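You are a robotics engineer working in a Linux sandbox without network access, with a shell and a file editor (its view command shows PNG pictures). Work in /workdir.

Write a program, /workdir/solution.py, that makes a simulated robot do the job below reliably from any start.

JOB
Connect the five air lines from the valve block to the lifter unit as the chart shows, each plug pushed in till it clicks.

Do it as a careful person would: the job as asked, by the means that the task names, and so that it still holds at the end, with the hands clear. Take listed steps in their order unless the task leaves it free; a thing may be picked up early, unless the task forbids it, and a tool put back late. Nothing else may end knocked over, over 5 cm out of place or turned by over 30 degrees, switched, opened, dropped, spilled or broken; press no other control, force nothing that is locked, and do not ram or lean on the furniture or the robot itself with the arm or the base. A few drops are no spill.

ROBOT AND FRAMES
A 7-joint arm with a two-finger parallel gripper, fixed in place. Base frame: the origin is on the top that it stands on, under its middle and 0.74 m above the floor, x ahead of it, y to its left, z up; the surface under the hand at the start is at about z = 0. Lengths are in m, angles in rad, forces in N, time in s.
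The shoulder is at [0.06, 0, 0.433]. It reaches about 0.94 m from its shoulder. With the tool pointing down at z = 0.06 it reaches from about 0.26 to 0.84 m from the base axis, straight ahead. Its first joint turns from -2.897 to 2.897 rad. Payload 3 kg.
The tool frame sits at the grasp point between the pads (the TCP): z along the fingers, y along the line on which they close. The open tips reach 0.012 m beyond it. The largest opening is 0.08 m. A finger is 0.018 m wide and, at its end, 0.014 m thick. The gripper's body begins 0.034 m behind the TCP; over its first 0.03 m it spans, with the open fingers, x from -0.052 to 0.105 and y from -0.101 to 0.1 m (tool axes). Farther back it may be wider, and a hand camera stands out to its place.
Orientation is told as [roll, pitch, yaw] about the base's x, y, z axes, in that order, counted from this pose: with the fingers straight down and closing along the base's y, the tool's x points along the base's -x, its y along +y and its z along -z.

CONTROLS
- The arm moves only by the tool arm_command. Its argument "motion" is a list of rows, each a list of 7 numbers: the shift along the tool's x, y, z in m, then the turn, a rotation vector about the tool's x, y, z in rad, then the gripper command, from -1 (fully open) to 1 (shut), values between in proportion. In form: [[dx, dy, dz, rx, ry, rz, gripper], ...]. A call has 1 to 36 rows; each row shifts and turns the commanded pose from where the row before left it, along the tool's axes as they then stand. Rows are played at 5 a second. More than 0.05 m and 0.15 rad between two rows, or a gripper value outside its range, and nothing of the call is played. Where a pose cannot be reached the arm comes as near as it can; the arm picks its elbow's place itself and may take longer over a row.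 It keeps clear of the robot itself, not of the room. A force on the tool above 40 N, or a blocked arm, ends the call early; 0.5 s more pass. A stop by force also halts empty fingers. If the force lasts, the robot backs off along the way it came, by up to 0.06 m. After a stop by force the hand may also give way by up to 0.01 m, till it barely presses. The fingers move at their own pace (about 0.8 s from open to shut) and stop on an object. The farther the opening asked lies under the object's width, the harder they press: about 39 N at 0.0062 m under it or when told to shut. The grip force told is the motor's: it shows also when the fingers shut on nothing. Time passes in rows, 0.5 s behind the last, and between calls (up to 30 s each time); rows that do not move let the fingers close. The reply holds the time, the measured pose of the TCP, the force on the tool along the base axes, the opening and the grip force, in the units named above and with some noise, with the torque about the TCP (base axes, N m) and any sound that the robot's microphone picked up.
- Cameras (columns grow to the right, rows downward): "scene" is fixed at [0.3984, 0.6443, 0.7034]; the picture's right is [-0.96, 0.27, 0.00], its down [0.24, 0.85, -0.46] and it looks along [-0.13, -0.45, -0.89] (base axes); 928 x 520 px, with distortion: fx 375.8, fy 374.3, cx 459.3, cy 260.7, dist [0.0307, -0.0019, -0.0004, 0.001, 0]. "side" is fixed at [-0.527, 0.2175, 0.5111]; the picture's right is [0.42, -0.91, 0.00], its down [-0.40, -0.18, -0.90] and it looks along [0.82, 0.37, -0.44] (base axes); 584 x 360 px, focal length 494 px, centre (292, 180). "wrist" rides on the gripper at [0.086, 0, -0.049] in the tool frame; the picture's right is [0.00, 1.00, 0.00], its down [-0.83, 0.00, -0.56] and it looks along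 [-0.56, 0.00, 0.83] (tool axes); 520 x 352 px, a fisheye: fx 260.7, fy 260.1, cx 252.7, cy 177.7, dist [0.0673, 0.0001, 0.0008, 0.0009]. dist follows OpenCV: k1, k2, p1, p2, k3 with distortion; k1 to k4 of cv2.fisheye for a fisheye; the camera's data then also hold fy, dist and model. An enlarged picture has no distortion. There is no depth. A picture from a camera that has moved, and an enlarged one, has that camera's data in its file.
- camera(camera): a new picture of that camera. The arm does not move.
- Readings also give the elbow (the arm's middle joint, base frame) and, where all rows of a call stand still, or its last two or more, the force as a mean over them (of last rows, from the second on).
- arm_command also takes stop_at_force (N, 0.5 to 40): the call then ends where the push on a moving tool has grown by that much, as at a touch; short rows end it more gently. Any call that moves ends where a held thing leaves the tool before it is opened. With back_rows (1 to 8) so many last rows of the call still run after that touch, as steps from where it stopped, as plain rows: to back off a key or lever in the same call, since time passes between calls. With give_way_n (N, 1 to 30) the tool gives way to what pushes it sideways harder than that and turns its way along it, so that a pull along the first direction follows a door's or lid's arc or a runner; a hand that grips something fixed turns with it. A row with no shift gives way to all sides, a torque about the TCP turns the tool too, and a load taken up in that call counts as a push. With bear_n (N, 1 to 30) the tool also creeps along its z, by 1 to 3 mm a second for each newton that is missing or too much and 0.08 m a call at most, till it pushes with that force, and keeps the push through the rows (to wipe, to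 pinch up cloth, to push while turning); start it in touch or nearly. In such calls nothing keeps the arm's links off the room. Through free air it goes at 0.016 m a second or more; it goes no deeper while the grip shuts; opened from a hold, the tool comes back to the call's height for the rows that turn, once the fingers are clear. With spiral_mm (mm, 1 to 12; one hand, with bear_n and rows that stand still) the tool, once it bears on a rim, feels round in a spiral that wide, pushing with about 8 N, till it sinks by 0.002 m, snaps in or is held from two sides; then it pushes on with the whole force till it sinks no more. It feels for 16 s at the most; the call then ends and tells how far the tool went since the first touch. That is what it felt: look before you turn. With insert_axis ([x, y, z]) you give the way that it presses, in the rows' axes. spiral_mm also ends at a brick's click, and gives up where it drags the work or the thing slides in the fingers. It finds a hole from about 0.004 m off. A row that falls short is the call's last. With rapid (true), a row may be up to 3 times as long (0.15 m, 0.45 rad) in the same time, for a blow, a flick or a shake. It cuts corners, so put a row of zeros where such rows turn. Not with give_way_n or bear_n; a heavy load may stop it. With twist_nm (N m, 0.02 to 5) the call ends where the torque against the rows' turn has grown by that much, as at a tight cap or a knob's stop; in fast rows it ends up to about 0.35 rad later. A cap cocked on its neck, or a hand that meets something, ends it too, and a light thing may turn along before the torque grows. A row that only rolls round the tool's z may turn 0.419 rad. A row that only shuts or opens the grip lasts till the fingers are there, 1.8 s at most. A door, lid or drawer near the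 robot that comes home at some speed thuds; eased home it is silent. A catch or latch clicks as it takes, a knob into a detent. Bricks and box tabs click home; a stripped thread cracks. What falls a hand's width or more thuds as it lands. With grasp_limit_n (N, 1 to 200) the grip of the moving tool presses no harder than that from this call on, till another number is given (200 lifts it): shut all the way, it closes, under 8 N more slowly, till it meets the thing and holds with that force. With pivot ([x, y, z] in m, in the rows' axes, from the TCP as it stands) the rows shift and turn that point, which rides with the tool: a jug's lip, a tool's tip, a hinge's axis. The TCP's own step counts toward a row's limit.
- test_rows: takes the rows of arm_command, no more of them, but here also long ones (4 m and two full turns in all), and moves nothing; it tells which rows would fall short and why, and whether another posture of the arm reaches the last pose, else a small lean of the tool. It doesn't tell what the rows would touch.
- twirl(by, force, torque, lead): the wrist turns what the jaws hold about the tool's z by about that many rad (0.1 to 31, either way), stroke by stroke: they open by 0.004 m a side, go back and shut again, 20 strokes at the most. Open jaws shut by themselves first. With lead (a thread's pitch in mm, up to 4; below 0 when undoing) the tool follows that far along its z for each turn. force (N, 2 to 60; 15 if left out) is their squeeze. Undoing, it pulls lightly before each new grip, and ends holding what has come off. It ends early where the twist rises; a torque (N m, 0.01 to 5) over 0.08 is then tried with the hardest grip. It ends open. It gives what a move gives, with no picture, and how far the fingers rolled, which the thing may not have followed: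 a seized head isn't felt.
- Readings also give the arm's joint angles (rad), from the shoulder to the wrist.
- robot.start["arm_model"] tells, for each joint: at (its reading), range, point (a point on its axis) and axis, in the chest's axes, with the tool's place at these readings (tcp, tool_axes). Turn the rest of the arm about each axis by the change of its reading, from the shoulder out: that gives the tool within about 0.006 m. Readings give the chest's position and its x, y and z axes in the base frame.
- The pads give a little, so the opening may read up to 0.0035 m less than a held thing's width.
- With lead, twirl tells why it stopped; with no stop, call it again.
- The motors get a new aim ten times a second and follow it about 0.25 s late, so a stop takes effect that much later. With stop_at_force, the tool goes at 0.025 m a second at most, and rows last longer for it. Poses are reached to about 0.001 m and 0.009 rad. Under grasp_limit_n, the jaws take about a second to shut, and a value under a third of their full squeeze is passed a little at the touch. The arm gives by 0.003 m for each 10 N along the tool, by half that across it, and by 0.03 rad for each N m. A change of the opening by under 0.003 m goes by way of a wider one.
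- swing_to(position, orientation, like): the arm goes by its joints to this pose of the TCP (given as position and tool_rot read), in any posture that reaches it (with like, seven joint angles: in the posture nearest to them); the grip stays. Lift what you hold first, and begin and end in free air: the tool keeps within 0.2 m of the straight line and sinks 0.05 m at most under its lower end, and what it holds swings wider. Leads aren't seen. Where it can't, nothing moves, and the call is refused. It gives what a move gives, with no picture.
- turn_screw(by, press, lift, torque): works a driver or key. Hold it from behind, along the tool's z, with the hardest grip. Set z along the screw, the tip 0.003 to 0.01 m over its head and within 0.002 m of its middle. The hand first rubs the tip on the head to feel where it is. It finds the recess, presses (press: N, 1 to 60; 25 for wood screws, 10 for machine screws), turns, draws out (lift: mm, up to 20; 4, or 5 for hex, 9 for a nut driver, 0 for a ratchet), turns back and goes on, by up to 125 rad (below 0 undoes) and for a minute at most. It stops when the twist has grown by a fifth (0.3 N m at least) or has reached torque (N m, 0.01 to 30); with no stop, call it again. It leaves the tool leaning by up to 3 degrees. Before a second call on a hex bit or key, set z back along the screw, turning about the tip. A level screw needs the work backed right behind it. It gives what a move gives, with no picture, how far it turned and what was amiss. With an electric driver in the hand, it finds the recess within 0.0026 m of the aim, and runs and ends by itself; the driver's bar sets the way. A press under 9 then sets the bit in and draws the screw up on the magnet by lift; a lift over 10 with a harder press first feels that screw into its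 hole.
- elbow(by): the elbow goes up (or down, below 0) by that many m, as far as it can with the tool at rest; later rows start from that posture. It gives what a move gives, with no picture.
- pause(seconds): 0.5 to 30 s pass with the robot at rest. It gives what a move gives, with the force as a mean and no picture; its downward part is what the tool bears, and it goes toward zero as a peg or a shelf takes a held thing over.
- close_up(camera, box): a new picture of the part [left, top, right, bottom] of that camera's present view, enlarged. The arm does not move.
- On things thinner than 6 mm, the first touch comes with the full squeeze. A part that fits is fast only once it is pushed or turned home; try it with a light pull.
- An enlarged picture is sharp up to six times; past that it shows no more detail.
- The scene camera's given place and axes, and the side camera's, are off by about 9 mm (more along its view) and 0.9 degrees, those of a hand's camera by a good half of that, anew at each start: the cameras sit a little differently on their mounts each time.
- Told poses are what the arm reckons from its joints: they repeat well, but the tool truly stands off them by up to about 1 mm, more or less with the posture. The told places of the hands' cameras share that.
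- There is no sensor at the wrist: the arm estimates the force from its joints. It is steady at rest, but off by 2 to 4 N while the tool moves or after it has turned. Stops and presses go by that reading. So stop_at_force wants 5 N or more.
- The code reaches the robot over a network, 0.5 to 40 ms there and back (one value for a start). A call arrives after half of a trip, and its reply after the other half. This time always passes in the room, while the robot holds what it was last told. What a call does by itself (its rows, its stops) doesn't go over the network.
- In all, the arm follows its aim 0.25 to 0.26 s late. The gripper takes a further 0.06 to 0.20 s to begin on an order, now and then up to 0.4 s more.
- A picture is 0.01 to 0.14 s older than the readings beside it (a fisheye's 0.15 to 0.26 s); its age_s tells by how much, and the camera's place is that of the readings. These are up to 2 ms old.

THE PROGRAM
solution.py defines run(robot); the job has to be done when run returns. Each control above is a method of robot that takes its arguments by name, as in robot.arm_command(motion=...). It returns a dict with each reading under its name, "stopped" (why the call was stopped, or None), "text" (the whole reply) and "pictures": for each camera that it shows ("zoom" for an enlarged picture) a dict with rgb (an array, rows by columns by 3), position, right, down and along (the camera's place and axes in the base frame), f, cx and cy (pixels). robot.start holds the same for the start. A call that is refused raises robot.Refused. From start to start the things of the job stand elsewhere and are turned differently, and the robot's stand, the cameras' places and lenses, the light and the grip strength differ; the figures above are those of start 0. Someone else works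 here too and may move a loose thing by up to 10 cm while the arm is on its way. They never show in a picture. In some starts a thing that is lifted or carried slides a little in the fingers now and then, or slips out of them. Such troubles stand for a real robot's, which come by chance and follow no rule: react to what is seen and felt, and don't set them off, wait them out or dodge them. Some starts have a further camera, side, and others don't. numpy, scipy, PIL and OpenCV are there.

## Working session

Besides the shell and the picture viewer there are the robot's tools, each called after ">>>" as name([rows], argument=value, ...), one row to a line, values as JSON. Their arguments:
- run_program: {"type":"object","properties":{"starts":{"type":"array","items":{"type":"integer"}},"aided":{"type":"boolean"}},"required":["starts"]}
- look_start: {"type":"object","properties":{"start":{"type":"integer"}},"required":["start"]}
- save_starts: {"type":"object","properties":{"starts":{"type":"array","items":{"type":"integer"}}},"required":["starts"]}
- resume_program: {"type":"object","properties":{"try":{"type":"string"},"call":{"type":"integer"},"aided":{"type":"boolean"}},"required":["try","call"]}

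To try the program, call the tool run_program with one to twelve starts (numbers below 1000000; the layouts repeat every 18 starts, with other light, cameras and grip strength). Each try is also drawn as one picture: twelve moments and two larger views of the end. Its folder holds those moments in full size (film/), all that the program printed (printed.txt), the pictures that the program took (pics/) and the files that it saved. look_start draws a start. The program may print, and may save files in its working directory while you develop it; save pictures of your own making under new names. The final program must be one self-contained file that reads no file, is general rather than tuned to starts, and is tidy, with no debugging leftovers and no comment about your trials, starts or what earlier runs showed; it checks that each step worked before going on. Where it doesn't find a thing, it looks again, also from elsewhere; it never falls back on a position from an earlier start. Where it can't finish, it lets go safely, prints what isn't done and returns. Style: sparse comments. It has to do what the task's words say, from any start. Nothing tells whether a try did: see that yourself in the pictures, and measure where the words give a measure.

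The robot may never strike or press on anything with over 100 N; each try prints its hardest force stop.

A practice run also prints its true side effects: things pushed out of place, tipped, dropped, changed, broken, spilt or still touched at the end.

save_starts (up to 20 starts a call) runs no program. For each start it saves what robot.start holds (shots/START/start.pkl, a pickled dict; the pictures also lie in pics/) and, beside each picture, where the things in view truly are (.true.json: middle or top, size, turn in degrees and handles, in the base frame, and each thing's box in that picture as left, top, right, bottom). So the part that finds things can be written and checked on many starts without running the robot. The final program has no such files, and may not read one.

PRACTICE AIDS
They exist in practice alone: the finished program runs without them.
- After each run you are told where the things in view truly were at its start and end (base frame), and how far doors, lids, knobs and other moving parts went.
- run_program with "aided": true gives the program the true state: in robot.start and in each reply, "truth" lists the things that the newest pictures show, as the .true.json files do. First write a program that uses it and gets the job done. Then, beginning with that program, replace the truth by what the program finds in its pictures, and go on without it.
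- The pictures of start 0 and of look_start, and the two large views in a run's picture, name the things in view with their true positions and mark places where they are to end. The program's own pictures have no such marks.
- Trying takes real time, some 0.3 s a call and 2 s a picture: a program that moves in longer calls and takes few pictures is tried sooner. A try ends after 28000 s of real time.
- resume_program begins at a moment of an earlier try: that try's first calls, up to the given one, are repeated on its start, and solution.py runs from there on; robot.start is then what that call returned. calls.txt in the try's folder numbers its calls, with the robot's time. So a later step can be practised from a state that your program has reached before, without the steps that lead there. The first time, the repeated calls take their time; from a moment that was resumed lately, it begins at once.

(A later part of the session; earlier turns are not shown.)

View /workdir/v/m.png

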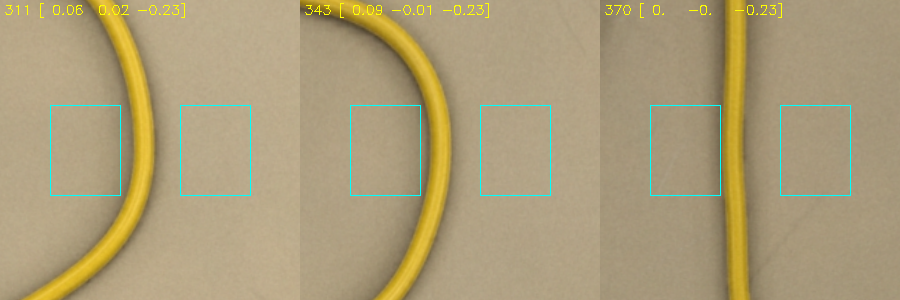

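```bash
cd /workdir; ls; wc -l src/*.py solution.py; cat src/70_job.py
```

```text
dev
pics
runs
shots
solution.py
src
start0
v
   161 src/00_head.py
   233 src/10_view.py
   129 src/20_ports.py
   124 src/25_chart.py
    78 src/30_grip.py
   390 src/40_plan.py
   138 src/50_arm.py
    77 src/60_survey.py
   356 src/70_job.py
  1657 solution.py
  3343 total
# ---------------------------------------------------------------- the job

class Job:
    def __init__(self, robot):
        self.arm = Arm(robot)
        self.bench = self.layout = None
        self.tries, self.setbacks = Counter(), Counter()
        self.missed = []  # places where taking a tube did not work

    def survey(self):
        blocks, names = find_blocks(self.arm, find_lines(self.arm))
        self.bench = Bench(blocks, names, find_chart(self.arm, between(*blocks)))

    def overview(self):
        """Look for the loose plugs, from one place after another until all of them are seen."""
        arm, bench, frame = self.arm, self.bench, self.bench.frame
        layouts = []
        looks = ((0, 0.17, 6, -9, 0.55), (-0.06, 0.09, 6, -16, 0.5), (0.04, 0.13, 20, -12, 0.45))
        for u, v, turn, tilt, least in looks:
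            arm.soar(lookout(frame, u, v, 0.34, turn, tilt))
            table = TableMap([arm.view(box) for box in HALVES], frame.point(0, 0.2), 0.5, 0.0013, bench.blocks)
            if bench.edge is None:
                bench.find_edge(table)
            layouts.append(Layout(bench, table, least))
            for p in layouts[-1].plugs: log("  plug", p.colour, frame.local(p.at)[:2], np.degrees(wrap(p.heading + np.pi - frame.heading)), p.score, len(p.tube))
            if len(layouts[-1].plugs) + len(bench.seated) == len(bench.ports):
                break
            log("MISSING plugs")
        self.layout = max(layouts, key=lambda layout: sum(plug.score for plug in layout.plugs))
        self.layout.choose_order(self.setbacks)
        return self.layout

    def look_down_on(self, point, heading):
        """A fine map round a point, from straight above it."""
        pose = turned_within(Pose(at_height(point, 0.18), heading, np.radians(-15)), 80, 320)
        self.arm.travel(kept_out(pose.shifted(-0.067 * level(pose.heading)), 0.42), opening=OPENING)
        view = self.arm.view_of([point + 0.06 * level(angle) for angle in range(6)])
        return TableMap([view], point, 0.09, 0.0008, self.bench.blocks)

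    def take(self, pose, opening, widths):
        """Lower the open fingers and shut them on something of such a width."""
        arm = self.arm
        if not arm.go(pose.lifted(0.11), pose.shifted(0.022 * UP), step=0.03, opening=opening):
            raise Failed("the hand does not get above it")
        free = arm.force()[2]
        arm.go(*(pose.shifted(z * UP) for z in (0.002, 0.001, 0.0005, 0)), step=0.005, stop_at_force=14)
        height = arm.tool()[0][2]
        if height > pose.at[2] + 0.0055:
            raise Failed("the fingers do not get down beside it")
        if arm.force()[2] > free + 3:
            arm.go(pose.lifted(max(height, pose.at[2]) + 0.0004))
        if not arm.go(arm.pose, opening=0.0, rest=2):
            arm.go(arm.pose.shifted(0.0005 * UP), rest=3)
        log("took", arm.reading["width"], (arm.tool()[0][2] - pose.at[2]) * 1000, arm.force()[2] - free, arm.reading["joint angles"][2])
        if not widths[0] < arm.reading["width"] < widths[1]:
            raise Failed("the fingers did not shut on it")

    def let_go(self):
        """Open a little, then wide once clear of the neighbours: a bent tube can stay wedged between close pads."""
        arm = self.arm
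        if arm.opening == 0:
            arm.go(arm.pose, opening=arm.reading["width"] + 0.009, rest=2)
        if arm.pose.at[2] < LOW:
            arm.go(arm.pose.shifted(0.018 * UP))
        arm.go(arm.pose, arm.pose.lifted(max(arm.pose.at[2], LOW)), step=0.02, opening=0.045)

    def guard(self, plug):
        """A limit on the force, where a plug has to be drawn out from under a connected line."""
        return {"stop_at_force": 10} if self.layout.is_pinned(plug) else {}

    def shift_line(self, moves, most_cost, **guard):
        """Move a line by its tube in the best of these ways; False if none is worth it."""
        arm, bench = self.arm, self.bench
        clear = (move for move in sorted(moves, key=lambda move: move.cost)
                 if move.cost < most_cost and min(bench.clearance(move.pose), bench.clearance(move.goal)) > 0.004)
        move = next((m for m in islice(clear, 20) if arm.reaches(m.pose.lifted(HIGH), m.pose, m.goal)), None)
        if move is None:
            return False
        log("shift", move.colour, move.cost, bench.frame.local(move.pose.at)[:2], (move.goal.at - move.pose.at) @ bench.frame.axes[:, :2], np.degrees([wrist_turn(move.pose), move.goal.heading - move.pose.heading, move.pose.tilt]).round(), move.lifted)
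        self.missed.append(move.pose.at)
        near = self.look_down_on(move.pose.at, move.pose.heading)
        across, side = np.arange(-0.012, 0.0121, 0.0005), level(move.pose.heading + np.pi / 2)
        profile = near.read(cv2.blur(near.masks[move.colour], (5, 5)), move.pose.at + np.outer(across, side))
        if profile.max() < 0.5:
            raise Failed("its tube has moved")
        pose = move.pose.shifted(across[np.argmax(profile - 15 * abs(across))] * side)
        if near.is_near(bench.connected(), pose.at):
            raise Failed("a connected line lies against its tube")
        self.take(pose, 0.012, (0.0008, 0.0055))
        goal = move.goal.shifted(0.004 * UP)
        if move.lifted:
            shake_out = [eased(pose.lifted(0.22), 60)] if self.layout.is_looped(move.colour) else []
            done = arm.go(pose.lifted(0.065), *shake_out, goal.lifted(0.065), goal.lifted(0.035), step=0.015)
            arm.go(arm.pose.lifted(goal.at[2]), step=0.005, stop_at_force=14)
        else:
            done = arm.go(pose.lifted(goal.at[2]), goal, step=0.012, **guard)
        if not done:
            raise Failed("its tube is caught")
        self.missed.pop()
        self.let_go()
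        return True

    def make_room(self, plug, most_cost):
        return self.shift_line(self.layout.moves(plug, self.missed), most_cost, **self.guard(plug))

    def pick(self, plug, mate, port, patient):
        """Take a plug from behind. While patient, only where nothing else lies under the fingers."""
        arm, bench = self.arm, self.bench
        easiest = min(plug_grasps(bench, plug, port), key=lambda grasp: grasp[0], default=None)
        if easiest is None:
            raise Blocked("its plug cannot be reached")
        if patient and self.layout.is_pinned(plug):
            raise Blocked("its plug lies under a connected line")
        near = self.look_down_on(plug.at, easiest[1].heading)
        seen = min(near.plugs(plug.colour, 0.45), key=lambda p: gap(p.at, plug.at), default=None)
        if seen is None or gap(seen.at, plug.at) > 0.012:
            if near.area(near.masks[plug.colour], plug.at, plug.heading, (-0.01, 0.01), (-0.005, 0.005)) > 150:
                raise Blocked("its plug cannot be made out")
            raise Failed("its plug has moved")
        neighbours = [other for other in self.layout.plugs if other is not plug]
        things, foreign = near.with_stems(near.lines, neighbours), near.others(plug.colour)
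        along, across = np.moveaxis((near.points - seen.point(0)) @ Frame(seen.at, seen.heading).axes[:, 1::-1], -1, 0)
        own = (abs(across) < np.where(along > -0.003, 0.0095, 0.007)) & (abs(along - 0.01) < 0.03)
        things = np.where(own, foreign * (abs(across) < 0.006), things).astype(np.float32)
        grasps = []
        for cost, pose, opening in plug_grasps(bench, seen, port):
            reach = opening / 2 + FINGER + 0.0015
            clutter = near.area(things, pose.at, pose.heading, (-0.013, 0.011), (-reach, reach))
            if clutter < (12 if patient else 250):
                grasps.append((cost + clutter / 6, pose, opening, clutter))
        grasps.sort(key=lambda grasp: grasp[0])
        grasp = next((g for g in grasps[:12] if arm.reaches(g[1].lifted(0.11), g[1], *way_up(g[1], mate)[:2])), None)
        if grasp is None:
            raise Blocked("another line lies against its plug")
        log("grasp", seen.score, plug_error(seen), "cost", grasp[0], np.degrees([wrist_turn(grasp[1]), grasp[1].roll]).round(), *grasp[2:])
        self.take(grasp[1], grasp[2], (0.0115, 0.0146 if patient else 0.0155))
        if near.crosses_stem(seen):
            log("BACK OUT")
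            raised = arm.pose.shifted(0.0015 * UP)
            self.convey([raised, raised.shifted(-0.022 * level(seen.heading))], 0.006, 1)

    def roll_at(self, port, way):
        """How far the hand has to lean sideways at a port to keep clear of the robot itself; None if that won't do."""
        for spare, roll in product((0.012, 0.004), np.radians([0, 4, -4, 7, -7, 10, -10])):
            home = USUAL_GRIP.pose(port.point(COLLAR_END - spare) - 0.004 * UP, port.heading, roll)
            if self.arm.reaches(*way(port, roll), home):
                return roll
        return None

    def convey(self, poses, step, rest, **guard):
        if not (self.arm.go(*poses, step=step, rest=rest, **guard) and self.arm.holds_plug()):
            raise Failed("it was stopped on its way" if self.arm.holds_plug() else "it slipped out of the fingers")

    def carry(self, mate, port):
        """Bring the held plug before its port, over all other lines; gives the hand's roll there."""
        arm = self.arm
        if self.bench.is_begun(port.colour):
            way = partial(way_across, arm.pose)
        else:
            way = partial(way_down, self.layout.landing(port.colour, ())[0])
            log("landing", self.bench.frame.local(self.layout.landing(port.colour, ())[0]), self.layout.landing(port.colour, ())[1])
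            self.convey(way_up(arm.pose, mate), 0.03, 1, **self.guard(mate))
            self.convey(way(port, 0)[:1], 0.02, 5)
            log("top", np.round(arm.reading["joint angles"], 2))
        roll = self.roll_at(port, way)
        if roll is None and arm.pose.at[2] > 0.3:
            log("UNFOLD")
            arm.unfold(arm.pose)
            roll = self.roll_at(port, way)
        if roll is None:
            raise Failed("its port cannot be reached")
        self.convey(way(port, roll), 0.022, 2)
        return roll

    def second_look(self, port, first):
        """Measure the grip again with the table behind the plug, since a dark block hides its outline."""
        arm, standoff = self.arm, self.arm.pose
        above = standoff.lifted(LOW)
        away = above.shifted(0.075 * port.block.out)._replace(tilt=np.radians(-15))
        if not arm.reaches(above, away, above, standoff):
            return first
        self.convey([above, away], 0.022, 2)
        second = measure_grip(arm.view(HELD_PLUG), port.colour)
        log("SECOND LOOK", first.fit, second.fit, ((first.rear - second.rear) @ USUAL_GRIP.axes.T * 1000).round(1), np.degrees(first.tilt - second.tilt))
        self.convey([above, standoff], 0.022, 2)
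        return max(first, second, key=lambda grip: grip.fit)

    def line_up(self, port, roll):
        """From the standoff, bring the held plug's tip just before the port; True if it gets there."""
        arm, block = self.arm, port.block
        view = arm.view(HELD_PLUG)
        grip = measure_grip(view, port.colour)
        if port.colour == "black" and grip.fit < 0.45:
            grip = self.second_look(port, grip)
        seen = sight_port(view, block, port.index, 0.005)
        log("grip", ((grip.rear - USUAL_GRIP.rear) @ USUAL_GRIP.axes.T * 1000).round(1), np.degrees(grip.tilt - TILT), grip.fit, grip_error(grip, port.colour, arm), "port", seen and ((seen[0] - port.point()) @ block.axes * 1000).round(1), "roll", roll)
        home = grip.pose((seen[0] if seen else port.point()) + COLLAR_END * block.out, port.heading, roll)
        if grip.fit < 0.25 or abs(grip.tilt - TILT) > 0.2 or self.bench.clearance(home) < 0.001:
            raise Failed("it sits badly in the fingers")
        approach = (home.shifted((STEM_LENGTH + s) * block.out) for s in (0.01, 0.004))
        return arm.go(*approach, step=0.012)

    def press(self, port, force):
        """Push the held plug into the port; True if it clicks and withstands a light pull."""
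        arm, out = self.arm, port.block.out
        arm.go(arm.pose, rest=2, bear_n=force, spiral_mm=4, insert_axis=(-out @ arm.pose.axes).tolist())
        log("pushed", (port.block.local(arm.pose.at) * 1000).round(1), (arm.force() @ port.block.axes).round(1))
        if "snap" not in str(arm.reading.get("heard")):
            return False
        seat = arm.pose
        arm.go(seat.shifted(0.002 * out), rest=2)
        given = (arm.tool()[0] - seat.at) @ out
        log("given", given * 1000)
        arm.go(seat)
        return given < 0.0016

    def insert(self, port, roll):
        arm = self.arm
        for force in PUSHES:
            if self.line_up(port, roll) and self.press(port, force):
                self.bench.seated.add(port)
                self.let_go()
                return
            log("NO CLICK")
            out = (port.standoff(roll).at - arm.pose.at) @ port.block.out
            arm.go(arm.pose.shifted(out * port.block.out), port.standoff(roll), step=0.006, rest=2)
            if not arm.holds_plug():
                break
        raise Failed("it did not click")

    def put_down(self, colour):
        """Lay a held plug on a free part of the table, and let go."""
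        arm, bench, frame = self.arm, self.bench, self.bench.frame
        if arm.holds_plug() and arm.pose.at[2] > 0.025:
            us, vs, swings = np.meshgrid(np.arange(-0.3, 0.31, 0.015), np.arange(0.1, 0.27, 0.015), (0, 0.5, 1))
            rears = flat(frame.origin) + (us * flat(frame.right) + vs * flat(frame.out)).ravel()
            ways = -np.exp(1j * (frame.heading + swings.ravel()))
            best = np.argmin(sum(self.layout.place_costs(colour, rears, ways)) + 15 * abs(rears - flat(arm.pose.at))
                             + 2000 * bench.stretch(colour, rears - 0.04 * ways, TUBE_LENGTH - 0.04))
            spot = unwound(USUAL_GRIP.pose(spatial(rears[best]) + 0.005 * UP, np.angle(-ways[best])))
            u, v, z = frame.local(arm.pose.at)
            back = arm.pose._replace(at=frame.point(u, max(v, 0.055), z))
            log("put down", frame.local(spot.at))
            arm.go(back, back.lifted(LOW), spot.lifted(LOW), spot.lifted(0.04), step=0.02)
            if arm.holds_plug():
                arm.go(arm.pose.lifted(spot.at[2]), step=0.005, stop_at_force=14)
        self.let_go()

    def inspect(self):
        """Look down on the blocks; for each port with a plug in it, how far that stands out beyond its fellows."""
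        arm, proud = self.arm, {}
        for block in self.bench.blocks:
            arm.travel(lookout(block, 0, -0.04, 0.19, 6, -15), opening=OPENING)
            view = arm.view_of([block.point(u, v, PORT_HEIGHT) for u in (-0.1, 0.1) for v in (0, 0.07)])
            table = TableMap([view], block.point(0, 0.03), 0.12, 0.0008, height=PORT_HEIGHT)
            middles = np.outer(COLLAR_END - BODY_LENGTH / 2 + np.arange(-0.004, 0.016, 0.0005), block.out)
            found = {port: protrusion(view, port) for port in self.bench.ports if port.block is block
                     and table.plug_scores(port.colour, port.point() + middles, [block.heading + np.pi]).max() > 0.25}
            flush = np.clip(np.quantile([*found.values()] or 0, 0.5, method="lower"), -0.002, 0.002)
            proud |= {port: offset - flush for port, offset in found.items()}
            log("  seat", round(flush * 1000, 1), *(f"{p.name}:{proud[p] * 1000:.1f}" for p in found))
        return proud

    def reseat(self, port, proud):
        """Push home a plug that stands out of its port."""
        pose = USUAL_GRIP.pose(port.point(COLLAR_END + proud) - 0.002 * UP, port.heading)
        self.arm.travel(pose.lifted(HIGH))
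        self.take(pose._replace(roll=self.roll_at(port, lambda *_: ()) or 0.0), 0.025, (0.0115, 0.0155))
        self.press(port, PUSHES[self.setbacks[port] - 1])
        self.let_go()

    def check_ports(self):
        """Push home what stands out, and bring the record of seated plugs up to date; True if it changes."""
        bench, before = self.bench, self.bench.seated
        while True:
            proud, self.arm.heard = self.inspect(), ""
            bench.seated = {port for port in proud if proud[port] < 0.0006 + 0.0003 * self.setbacks[port]}
            port = next((p for p in proud if p not in bench.seated and self.setbacks[p] < len(PUSHES)), None)
            if port is None:
                return bench.seated != before
            log("RESEAT", port.name, proud[port])
            self.setbacks[port] += 1
            with self.attempt(port.colour):
                self.reseat(port, proud[port])

    @contextmanager
    def attempt(self, colour):
        try:
            yield
        except (Failed, self.arm.robot.Refused) as why:
            log("FAILED", colour, why)
            self.setbacks[colour] += 1
            self.put_down(colour)

    def advance(self, colour):
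        """Connect one more plug of a line, or else shift what is in the way."""
        port = self.bench.open_ports(colour)[-1]
        tries = self.tries[port]
        self.tries[port] += 1
        ends = self.layout.ends(colour)[::-1 if tries % 3 == 2 else 1]
        log("connect", colour, port.name)
        for patient, (plug, mate) in product((True, False), zip(ends, ends[::-1])):
            try:
                self.pick(plug, mate, port, patient)
            except Blocked as why:
                log("BLOCKED", why)
                if patient and tries % 4 < 3 and self.make_room(plug, 3 * tries - 1):
                    return
            else:
                self.insert(port, self.carry(mate, port))
                return
        if not self.make_room(ends[0], 30):
            raise Failed("neither its plug nor its tube can be reached")

    def connect_all(self):
        bench = self.bench
        for _ in range(45):
            if len(bench.seated) == len(bench.ports) or "pop" in self.arm.heard:
                self.check_ports()
                if len(bench.seated) == len(bench.ports):
                    return
            layout = self.overview()
            log("===== order", *layout.order)
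            lost = [port for port in bench.ports if port in bench.seated and bench.is_begun(port.colour)
                    and not layout.loose[port.colour] and self.tries[port.colour] < 4]
            if (lost or not layout.plugs) and self.check_ports():
                continue
            if lost:
                self.tries[lost[0].colour] += 1
                log("RESCUE")
                with self.attempt(lost[0].colour):
                    self.shift_line(layout.rescues(lost[0], self.missed), 10)
            elif layout.plugs:
                with self.attempt(layout.order[0]):
                    self.advance(layout.order[0])
            else:
                raise Stuck("the remaining plugs are not in sight")
        raise Stuck("too many steps have gone wrong")

    def withdraw(self):
        self.let_go()
        if self.bench:
            self.arm.travel(lookout(self.bench.frame, 0, 0.15, 0.25, 17, 0))


def run(robot):
    job = Job(robot)
    try:
        job.survey()
        job.connect_all()
    except (Failed, Stuck, robot.Refused) as why:
        print(f"Stopped: {why}.")
    with suppress(Failed, Stuck, robot.Refused):
        job.withdraw()
    undone = [colour for colour in COLOURS if job.bench is None or job.bench.open_ports(colour)]
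    print(f"Not connected: {', '.join(undone)}." if undone else "All five air lines are connected.")
```

```bash
cd /workdir; cat src/40_plan.py
```

```text
# ---------------------------------------------------------------- planning

def wrist_turn(pose):
    return pose.heading - bearing(pose.at - SHOULDER)


def unwound(pose):
    """The same pose, its heading counted so that the wrist gets there without passing its stop."""
    return pose._replace(heading=pose.heading - 2 * np.pi * np.floor((wrist_turn(pose) - LEAST_TURN) / (2 * np.pi)))


def spare_reach(pose):
    along = pose.axes[:, 2]
    flange = pose.at - 0.207 * along - SHOULDER
    return 0.719 - np.linalg.norm(flange - 0.088 * unit(flange - along * (flange @ along)))


def within_reach(pose):
    while spare_reach(pose) < 0.012:
        pose = pose.shifted(-0.005 * level(bearing(pose.at - SHOULDER)))
    return pose


def kept_out(pose, distance):
    return pose.shifted(excess(distance - gap(pose.at, SHOULDER)) * level(bearing(pose.at - SHOULDER)))


def turned_within(pose, least, most):
    turn = wrist_turn(pose)
    return pose._replace(heading=pose.heading + np.clip(turn, *np.radians([least, most])) - turn)


def eased(pose, least_turn):
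    """The pose, turned and shifted till neither the wrist nor the shoulder is cramped in it."""
    return within_reach(turned_within(kept_out(pose, min(0.56, 0.1 + 1.55 * pose.at[2])), least_turn, 360))


def strain(pose):
    """What it costs the arm to take a pose: 0 if easy, over 10 if hardly possible."""
    turn = wrist_turn(pose)
    elbow_bearing = bearing(pose.at - SHOULDER) + excess(1.2 - turn)
    limits = ((1.0 - turn) / 0.25, (turn - 6.8) / 0.15, (elbow_bearing + 0.2 - MAST_BEARING) / 0.07,
              (0.012 - spare_reach(pose)) / 0.004, (0.3 - gap(pose.at, SHOULDER)) / 0.012)
    return np.sum(excess(np.array(limits)) ** 2)


def on_table(pose, opening):
    """The pose lowered until the finger tips graze the table."""
    return pose.lifted(0.0127 * np.cos(pose.tilt) + 0.009 * abs(np.sin(pose.tilt))
                       + (FINGER + opening / 2) * abs(np.sin(pose.roll)))


def between(left, right):
    return Frame((left.origin + right.origin) / 2, bearing(left.out + right.out))


class Port(namedtuple("Port", "name colour block index side")):
    def point(self, out=0.0):
        return self.block.port(self.index) + out * self.block.out

    @property
    def heading(self):
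        """The hand's heading in front of the port."""
        return unwound(Pose(self.point(), self.block.heading)).heading

    def standoff(self, roll):
        """Where a held plug waits: a little below the port, so that the camera sees both."""
        return USUAL_GRIP.pose(self.point(PLUG_LENGTH + 0.018) - 0.007 * UP, self.heading, roll)

    def heading_behind(self, plug_heading):
        """The hand's heading behind a line's last plug, counted so that turning to the port does not loop the tube."""
        usual = self.heading + np.radians(-45 if self.side else 120)
        return usual + wrap(plug_heading + np.pi - usual)


class Bench:
    """The blocks, where each line belongs on them, and which plugs are in."""

    HAND_POINTS = np.concatenate([np.stack(np.meshgrid(*np.linspace(*box, 9).T), -1).reshape(-1, 3) for box in HAND])

    def __init__(self, blocks, names, chart):
        self.blocks, self.frame = blocks, between(*blocks)
        colours = {name: colour for colour, ends in chart.items() for name in ends}
        self.ports = [Port(name, colours[name], blocks[side], index, side)
                      for side in (0, 1) for index, name in enumerate(names[side])]
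        self.seated = set()
        self.edge = None

    def open_ports(self, colour):
        return [port for port in self.ports if port.colour == colour and port not in self.seated]

    def is_begun(self, colour):
        return len(self.open_ports(colour)) == 1

    def connected(self):
        return [colour for colour in COLOURS if not self.open_ports(colour)]

    def clearance(self, pose):
        """How far the hand stays from the blocks and the seated plugs."""
        points, boxes = self.HAND_POINTS @ pose.axes.T + pose.at, []
        for block in self.blocks:
            local = block.local(points)
            boxes += [(local, (-BLOCK_HALF, -1, -1), (BLOCK_HALF, v, z))
                      for v, z in ((0, BLOCK_TOP), (-VALVE_SETBACK, VALVE_TOP))]
            boxes += [(local - block.local(port.point()), (-0.009, 0, -1), (0.009, 0.036, 0.009))
                      for port in self.seated if port.block is block]
        return min(np.maximum(np.subtract(low, p), p - high).max(-1).min() for p, low, high in boxes)

    def depth(self, colours, points):
        """How far points lie within the arcs that these lines form once connected; negative outside."""
        u, v, _ = np.moveaxis(self.frame.local(points), -1, 0)
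        deepest = np.full(np.shape(u), -1.0)
        for colour in colours:
            a, b = (self.frame.local(port.point())[0] for port in self.ports if port.colour == colour)
            half, x = (b - a) / 2, (2 * u - a - b) / (b - a)
            bulge = max(2 * TUBE_LENGTH / np.pi - half, 0.02)
            deepest = np.maximum(deepest, (COLLAR_END + bulge * (1 - x ** 2) - v) / np.hypot(1, 2 * bulge * x / half))
        return deepest

    def stretch(self, colour, places, length):
        """By how much so much tube is too short to reach from its seated plug to these places."""
        roots = [flat(port.point(COLLAR_END + 0.02)) for port in self.seated if port.colour == colour]
        return sum(excess(abs(places - root) + 0.035 - length) for root in roots)

    def find_edge(self, table):
        """How far the table reaches in front of the blocks."""
        frame, vs = self.frame, np.arange(0.2, 0.42, 0.002)
        points = lattice(frame.origin, frame.right, np.linspace(-0.4, 0.3, 200), frame.out, vs)
        tints = np.log(table.read(table.rgb, points) + 10)
        tints -= 0.7 * tints.mean(-1, keepdims=True)
        seen = table.read(table.seen.astype(np.float32), points) > 0.99
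        change = np.median(np.linalg.norm(tints[4:] - tints[:-4], axis=-1) * (seen[4:] & seen[:-4]), axis=1)
        log("edge", vs[change.argmax() + 2], change.max(), np.median(change))
        self.edge = vs[change.argmax() + 2] if change.max() > 0.04 else vs[-1]


def plug_grasps(bench, plug, port):
    """Ways to take a plug from behind for its port: cost, pose and opening."""
    headings = [port.heading_behind(plug.heading)]
    if not bench.is_begun(plug.colour):
        headings = unwound(Pose(plug.at, plug.heading + np.pi)).heading + np.array([0, 2 * np.pi])
    for heading, skew, roll, play in product(headings, (0, 10, -10, 20, -20), (0, 4, -4, 8, -8), (0.007, 0.005, 0.003)):
        opening = 2 * (PLUG_RADIUS + play) + 0.0004 * abs(skew)
        pose = on_table(Pose(plug.point(GRASP_FROM_REAR), heading + np.radians(skew), TILT, np.radians(roll)), opening)
        cost = (skew / 10) ** 2 + (roll / 3) ** 2 + 300 * (0.007 - play) + strain(pose)
        if cost < 9 and bench.clearance(pose) > 0.003:
            yield cost, pose, opening


def way_up(grasp, mate):
    """Poses that lift a whole line off the table by one plug, straight up from its other one."""
    above = eased(grasp._replace(at=at_height(mate.point(-0.06), 0.3)), 110)
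    return [grasp.lifted(0.05), above, eased(above.lifted(HOISTED), 110)]


def way_down(spot, port, roll):
    """Poses that set a hanging line's lower plug on the spot and pay the tube out toward the port."""
    goal = port.standoff(roll)
    top = eased(Pose(at_height(spot, HOISTED), port.heading, TILT), 110)
    top, last = top.shifted(-0.04 * level(top.heading)), goal.shifted(0.04 * port.block.out)
    stages = ((0, HOISTED, 110), (0, 0.41, 110), (0.3, 0.35, 110), (0.6, 0.27, 100), (0.85, 0.18, 85))
    way = [eased(Pose(at_height(top.at + part * (last.at - top.at), z), port.heading, TILT), turn)
           for part, z, turn in stages]
    return way + [last.lifted(LOW + 0.01), goal.lifted(LOW), goal]


def way_across(grasp, port, roll):
    """Poses that take a line's last plug to its port, with the tube clear of the table."""
    goal = port.standoff(roll)
    middle = (grasp.at + goal.at) / 2 + (-0.04 if port.side else 0.04) * port.block.right
    way = [Pose(at_height(middle, 0.17), (grasp.heading + goal.heading) / 2, TILT),
           goal.shifted(0.03 * port.block.out).lifted(HIGH), goal.lifted(LOW)]
    return [grasp.lifted(0.05), *map(within_reach, way), goal]


def curl(plug):
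    """How far the tube turns to the left on its way from the plug."""
    return np.sum(wrap(np.diff(np.angle(np.diff(flat(plug.tube))))))


def towed(chain, rigid, pivot, shifts, turns):
    """Stages of a chain (one row per move) while its rigid part is moved and the rest trails."""
    links, nodes = abs(np.diff(chain)), np.tile(chain, (len(shifts), 1))
    stages = [nodes.copy()]
    for part in np.linspace(0, 1, 11)[1:]:
        nodes[:, rigid] = pivot + part * shifts[:, None] + np.outer(np.exp(1j * part * turns), chain[rigid] - pivot)
        trailing = [(i, i + 1) for i in range(rigid[0])][::-1] + [(i + 1, i) for i in range(rigid[-1], len(links))]
        for i, leader in trailing:
            nodes[:, i] = nodes[:, leader] + links[min(i, leader)] * way_of(nodes[:, i] - nodes[:, leader])
        stages.append(nodes.copy())
    return np.array(stages)


Move = namedtuple("Move", "cost colour pose goal lifted")


class Layout:
    """The loose lines as one look shows them, in which order to connect them and how to shift them."""

    def __init__(self, bench, table, least):
        self.bench, self.table = bench, table
        self.loose = {}
        for colour in COLOURS:
            wanted = len(bench.open_ports(colour))
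            plugs = [plug for plug in table.plugs(colour, least) if self.is_loose(plug)] if wanted else []
            self.loose[colour] = [plug._replace(tube=table.trace(plug)) for plug in plugs[:wanted]]
        self.plugs = sum(self.loose.values(), [])
        self.todo = [colour for colour in COLOURS if self.loose[colour]]
        self.room = {colour: table.room(table.with_stems(table.others(colour), self.foreign(colour)))
                     for colour in COLOURS}
        self.order = ()

    def foreign(self, colour):
        return [plug for plug in self.plugs if plug.colour != colour]

    def is_loose(self, plug):
        sight = unit(plug.at - self.table.eye)
        return all(np.linalg.norm(np.cross(port.point(0.018) - self.table.eye, sight)) > 0.013
                   for port in self.bench.seated) and self.bench.frame.local(plug.at)[1] < self.bench.edge + 0.04

    def line(self, colour):
        return flat([p for plug in self.loose[colour] for p in (plug.point(0.015), plug.point(0.035), *plug.tube)])

    def landing(self, colour, earlier):
        """The best spot for a line's other plug once the earlier lines are connected, and its cost."""
        bench, frame = self.bench, self.bench.frame
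        spots = lattice(frame.origin, frame.right, np.arange(-0.26, 0.15, 0.01), frame.out, np.arange(0.13, 0.28, 0.01))
        spots = spots.reshape(-1, 3)
        lying = np.concatenate([[np.inf], *(self.line(c) for c in self.todo if c != colour and c not in earlier)])
        room = np.minimum(abs(flat(spots)[:, None] - lying).min(1), -bench.depth([*bench.connected(), *earlier], spots))
        span = abs(flat(spots - bench.open_ports(colour)[-1].point()))
        too_far = excess(frame.local(spots)[:, 1] + 0.095 - bench.edge) + excess(abs(flat(spots - SHOULDER)) - 0.72)
        misfit = 0.3 * ((span - 0.34) / 0.04) ** 2 + 100 * excess(span - 0.37)
        costs = 2 * ramp(room, 0.06, 0.01) + misfit + 50 * too_far
        return spots[costs.argmin()], costs.min()

    def choose_order(self, setbacks):
        """Put the lines in the order in which the fewest of them lie in another's way."""
        bench, loose = self.bench, self.loose
        depths, clashes = {}, {}
        for first, later in permutations(self.todo, 2):
            depths[first, later] = bench.depth([first], [plug.at for plug in loose[later]]) + ARC_MARGIN
            under = ramp(self.table.cover(loose[first][0], later), 0.001, 0.004)
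            touching = ramp(abs(self.line(later) - flat(self.ends(first)[0].at)).min(), 0.04, 0.025)
            clashes[first, later] = (2 * under + 1.5 * touching + 50 * (bench.is_begun(later) > bench.is_begun(first))
                                     + 100 * (setbacks[first] // 5 > setbacks[later] // 5))

        @cache
        def step_cost(colour, earlier):
            deepest = np.max([depths[first, colour] for first in earlier] or [0], axis=0)
            return (sum(clashes[first, colour] for first in earlier) + 0.6 * self.landing(colour, earlier)[1]
                    + 0.4 * np.sum(deepest > 0) + 12 * excess(deepest.max()))

        self.order = min(permutations(self.todo),
                         key=lambda order: sum(step_cost(c, frozenset(order[:k])) for k, c in enumerate(order)))

    def ends(self, colour):
        """A line's loose plugs, first the one whose tube bends the way that it has to from the right block."""
        return sorted(self.loose[colour], key=curl)

    def is_pinned(self, plug):
        """Whether a plug lies within a connected line's arc, with its tube running out under it."""
        bench, near = self.bench, plug._replace(tube=plug.tube[:30])
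        if not bench.is_begun(plug.colour) and bench.depth(bench.connected(), plug.at) > 0:
            return True
        return any(bench.depth([c], plug.at) > -0.06 and self.table.cover(near, c) > 0.0013 for c in bench.connected())

    def is_looped(self, colour):
        """Whether a line's two ends cross or touch."""
        necks = [flat([plug.at, *plug.tube[:12]]) for plug in self.loose[colour]]
        return len(necks) == 2 and abs(necks[0][:, None] - necks[1]).min() < 0.018

    def space(self, colour, places):
        return self.table.read(self.room[colour], spatial(places))

    def place_costs(self, colour, rear, way):
        """How unsafe, and how awkward to take, a plug is with its rear at these places."""
        bench, middle = self.bench, spatial(rear + BODY_LENGTH / 2 * way)
        earlier = self.order[:self.order.index(colour)] if colour in self.order else ()
        v, offset = bench.frame.local(middle)[..., 1], rear - flat(SHOULDER)
        by_stand = np.linalg.norm(excess(np.maximum(STAND[0] - middle, middle - STAND[1]))[..., :2], axis=-1)
        hand_room = 0.09 + 0.06 * abs((way / flat(bench.frame.right)).real)
        unsafe = (120 * excess(bench.depth([*bench.connected(), *earlier], middle) + ARC_MARGIN + 0.012)
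                  + 300 * excess(v + 0.08 - bench.edge) + 100 * excess(hand_room - v)
                  + 100 * excess(abs(offset) - 0.74) + 100 * excess(0.13 - by_stand))
        stem = ramp(self.space(colour, rear + 0.036 * way), 0.012, 0.004)
        awkward = 6 * crowding(self.space(colour, finger_places(rear, way))) + stem + 100 * excess(0.32 - abs(offset))
        turn = bench.open_ports(colour)[0].heading_behind(np.angle(way)) - np.angle(offset)
        return unsafe, awkward + 6 * excess(1.1 - turn) * bench.is_begun(colour)

    def mess(self, ends, nodes, focus, lifted):
        """The costs, to the rest and to the focus plug, of a line lying along the nodes (one row per case)."""
        colour, bench = ends[0].colour, self.bench
        costs = [40 * excess(bench.frame.local(spatial(nodes))[..., 1] - bench.edge - 0.03).mean(-1), 0]
        spots = [(nodes[:, rear], way_of(nodes[:, tip] - nodes[:, rear])) for tip, rear in ((0, 1), (-1, -2))]
        bodies = [rear[:, None] + np.outer(way, [0.005 + 0.006j, 0.005 - 0.006j, 0.022 + 0.006j, 0.022 - 0.006j])
                  for rear, way in spots]
        line = np.hstack([bodies[0], nodes, bodies[1]])
        for plug, (rear, way), rest in zip(ends, spots, (line[:, 12:], line[:, :-12])):
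            unsafe, awkward = self.place_costs(colour, rear, way)
            to_rest = abs(finger_places(rear, way)[..., None] - rest[:, None]).min(-1)
            own = crowding(to_rest / 2 if self.is_looped(colour) else to_rest)
            own = own if lifted else np.maximum(own, own[0])  # a dragged loop does not open
            costs[plug is focus] += unsafe + (awkward + 12 * own) * (1 if plug is focus else 0.3)
        for plug in self.foreign(colour):
            places = finger_places(flat(plug.point(0)), np.exp(1j * plug.heading))
            crowded = crowding(abs(places[:, None] - line[:, None]).min(-1))
            costs[plug is focus] += 6 * crowded * (1 if plug is focus else 0.3)
        return costs

    def shifts_at(self, ends, k, focus):
        """The best moves that hold a line k steps along the tube from its first plug: cost, shift, turn, lifted."""
        plug, length = ends[0], k * TRACE_STEP
        far_end = [mate.point(s) for mate in ends[1:] for s in (0, PLUG_LENGTH)]
        chain = flat([plug.point(PLUG_LENGTH), *plug.tube[::2], *far_end])
        held, lifted = 1 + k // 2, length < NECK and not self.is_pinned(plug)
        angles, turns = (range(0, 360, 24), (0, -35, 35, -70, 70, 105)) if lifted else (range(-60, 61, 12), (0,))
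        angles, turns, distances = (x.ravel() for x in np.meshgrid(angles, turns, np.arange(0, 0.161, 0.02)))
        shifts, turns = distances * way_of(chain[held] - chain[1]) * np.exp(1j * np.radians(angles)), np.radians(turns)
        rigid = np.arange(0 if length < NECK else held - 2, held + 3)
        stages = towed(chain, rigid, chain[held], shifts, turns)
        sweep = abs((np.diff(stages, axis=0) / way_of(np.gradient(stages[1:], axis=-1))).imag)
        sweep[..., [1, -2]] = 6 * abs(np.diff(stages[..., [1, -2]], axis=0))
        sweep *= ramp(self.space(plug.colour, stages[1:]), 0.01, 0.003)
        rest, own = (costs - costs[0] for costs in self.mess(ends, stages[-1], focus, lifted))
        to_edge = excess(self.bench.edge - 0.1 - max(self.bench.frame.local(end.at)[1] for end in ends))
        mess = own + np.maximum(rest, 0.12 * rest) + 12 * sweep[..., lifted * (held + 8):].sum((0, 2))
        effort = 6 * distances + 0.4 * abs(turns) + 20 * (distances + abs(turns) == 0)
        effort += (0.5 if len(ends) == 1 else 3) if lifted else abs(angles) / 100
        danger = (500 * excess((shifts / flat(self.bench.frame.out)).real - to_edge)
                  + 2000 * self.bench.stretch(plug.colour, stages[-1, :, rigid[-1]], TUBE_LENGTH - length - 0.02))
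        cost = mess + effort + danger
        return [(cost[i], shifts[i], turns[i], lifted) for i in np.argsort(cost)[:8]]

    def risk(self, colour, at, way, missed, own=np.inf):
        """How likely taking a tube at this point is to go wrong; `own` are other parts of the same line."""
        bench, places = self.bench, flat(at) + way * np.array([-0.012j, 0.012j])
        space = min(self.space(colour, places).min(), abs(places[:, None] - own).min() - 0.004)
        return (10 * ramp(space, 0.016, 0.006) + 4 * sum(gap(at, p) < 0.015 for p in missed)
                + 300 * excess(bench.frame.local(at)[1] - bench.edge) + 500 * self.table.is_near(bench.connected(), at))

    def moves(self, focus, missed):
        """Ways to shift a line by its tube so that the focus plug can be taken."""
        bench = self.bench
        for plug in self.plugs:
            ends = [plug] + [mate for mate in self.loose[plug.colour] if mate is not plug]
            if min(abs(flat(end.tube - focus.at)).min() for end in ends) > 0.075:
                continue
            tube = flat(plug.tube)
            for k in (k for k in (4, 6, 8, 12, 16, 22, 28, 34, 38, 42) if k < len(tube) - 8):
                own = np.r_[tube[k + 12:], [flat(p.point(s)) for p in ends[1:] for s in (0.005, 0.02, 0.035)], np.inf]
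                at, way = plug.tube[k], way_of(tube[k + 2] - tube[k - 2])
                risk = self.risk(plug.colour, at, way, missed, own)
                risk += (210 if self.is_pinned(plug) else 30) * excess(bench.depth(bench.connected(), at) + 0.02)
                for cost, shift, turn, lifted in self.shifts_at(ends, k, focus):
                    effort, pose, goal = tube_grasp(at, way, shift, turn)
                    if effort < 8:
                        yield Move(cost + risk + effort, plug.colour, pose, goal, lifted)

    def rescues(self, port, missed):
        """Ways to draw the other plug of the line in this port back into sight, by its tube."""
        eye, root = self.table.eye, port.point(COLLAR_END)
        shown = eye + (port.point(0.018) - eye) * (eye[2] - PLUG_RADIUS) / (eye[2] - PORT_HEIGHT)
        tube = self.table.trace(Plug(port.colour, shown, port.heading + np.pi, 1.0))
        aim = way_of(flat(self.bench.frame.point(-0.1 if port.side else 0.1, 0.2) - root))
        for k in range(24, len(tube) - 6):
            way = way_of(flat(tube[k + 2] - tube[k - 2]))
            shift = flat(root - tube[k]) + 0.75 * k * TRACE_STEP * aim
            effort, pose, goal = tube_grasp(tube[k], way, shift, np.angle(aim / way))
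            yield Move(self.risk(port.colour, tube[k], way, missed) + effort - 0.2 * k, port.colour, pose, goal, True)


def tube_grasp(at, way, shift, turn):
    """The easiest way to take a tube at a point and to shift and turn it: effort, pose and goal."""
    grasps = []
    for flip, tilt in product((0, np.pi, 2 * np.pi), np.radians([0, 10, -10])):
        pose = on_table(Pose(at, unwound(Pose(at, np.angle(way))).heading + flip - np.pi, tilt), 0)
        goal = pose._replace(at=pose.at + (shift.real, shift.imag, 0), heading=pose.heading + turn)
        grasps.append((strain(pose) + strain(goal) + 3 * abs(tilt) + 0.15 * wrist_turn(pose), pose, goal))
    return min(grasps, key=lambda grasp: grasp[0])


def finger_places(rear, way):
    return np.expand_dims(rear, -1) + np.multiply.outer(way, GRASP_FROM_REAR + np.array([-0.019j, 0, 0.019j]))


def crowding(spaces):
    return ramp(spaces, 0.03, 0.008).max(-1)
```

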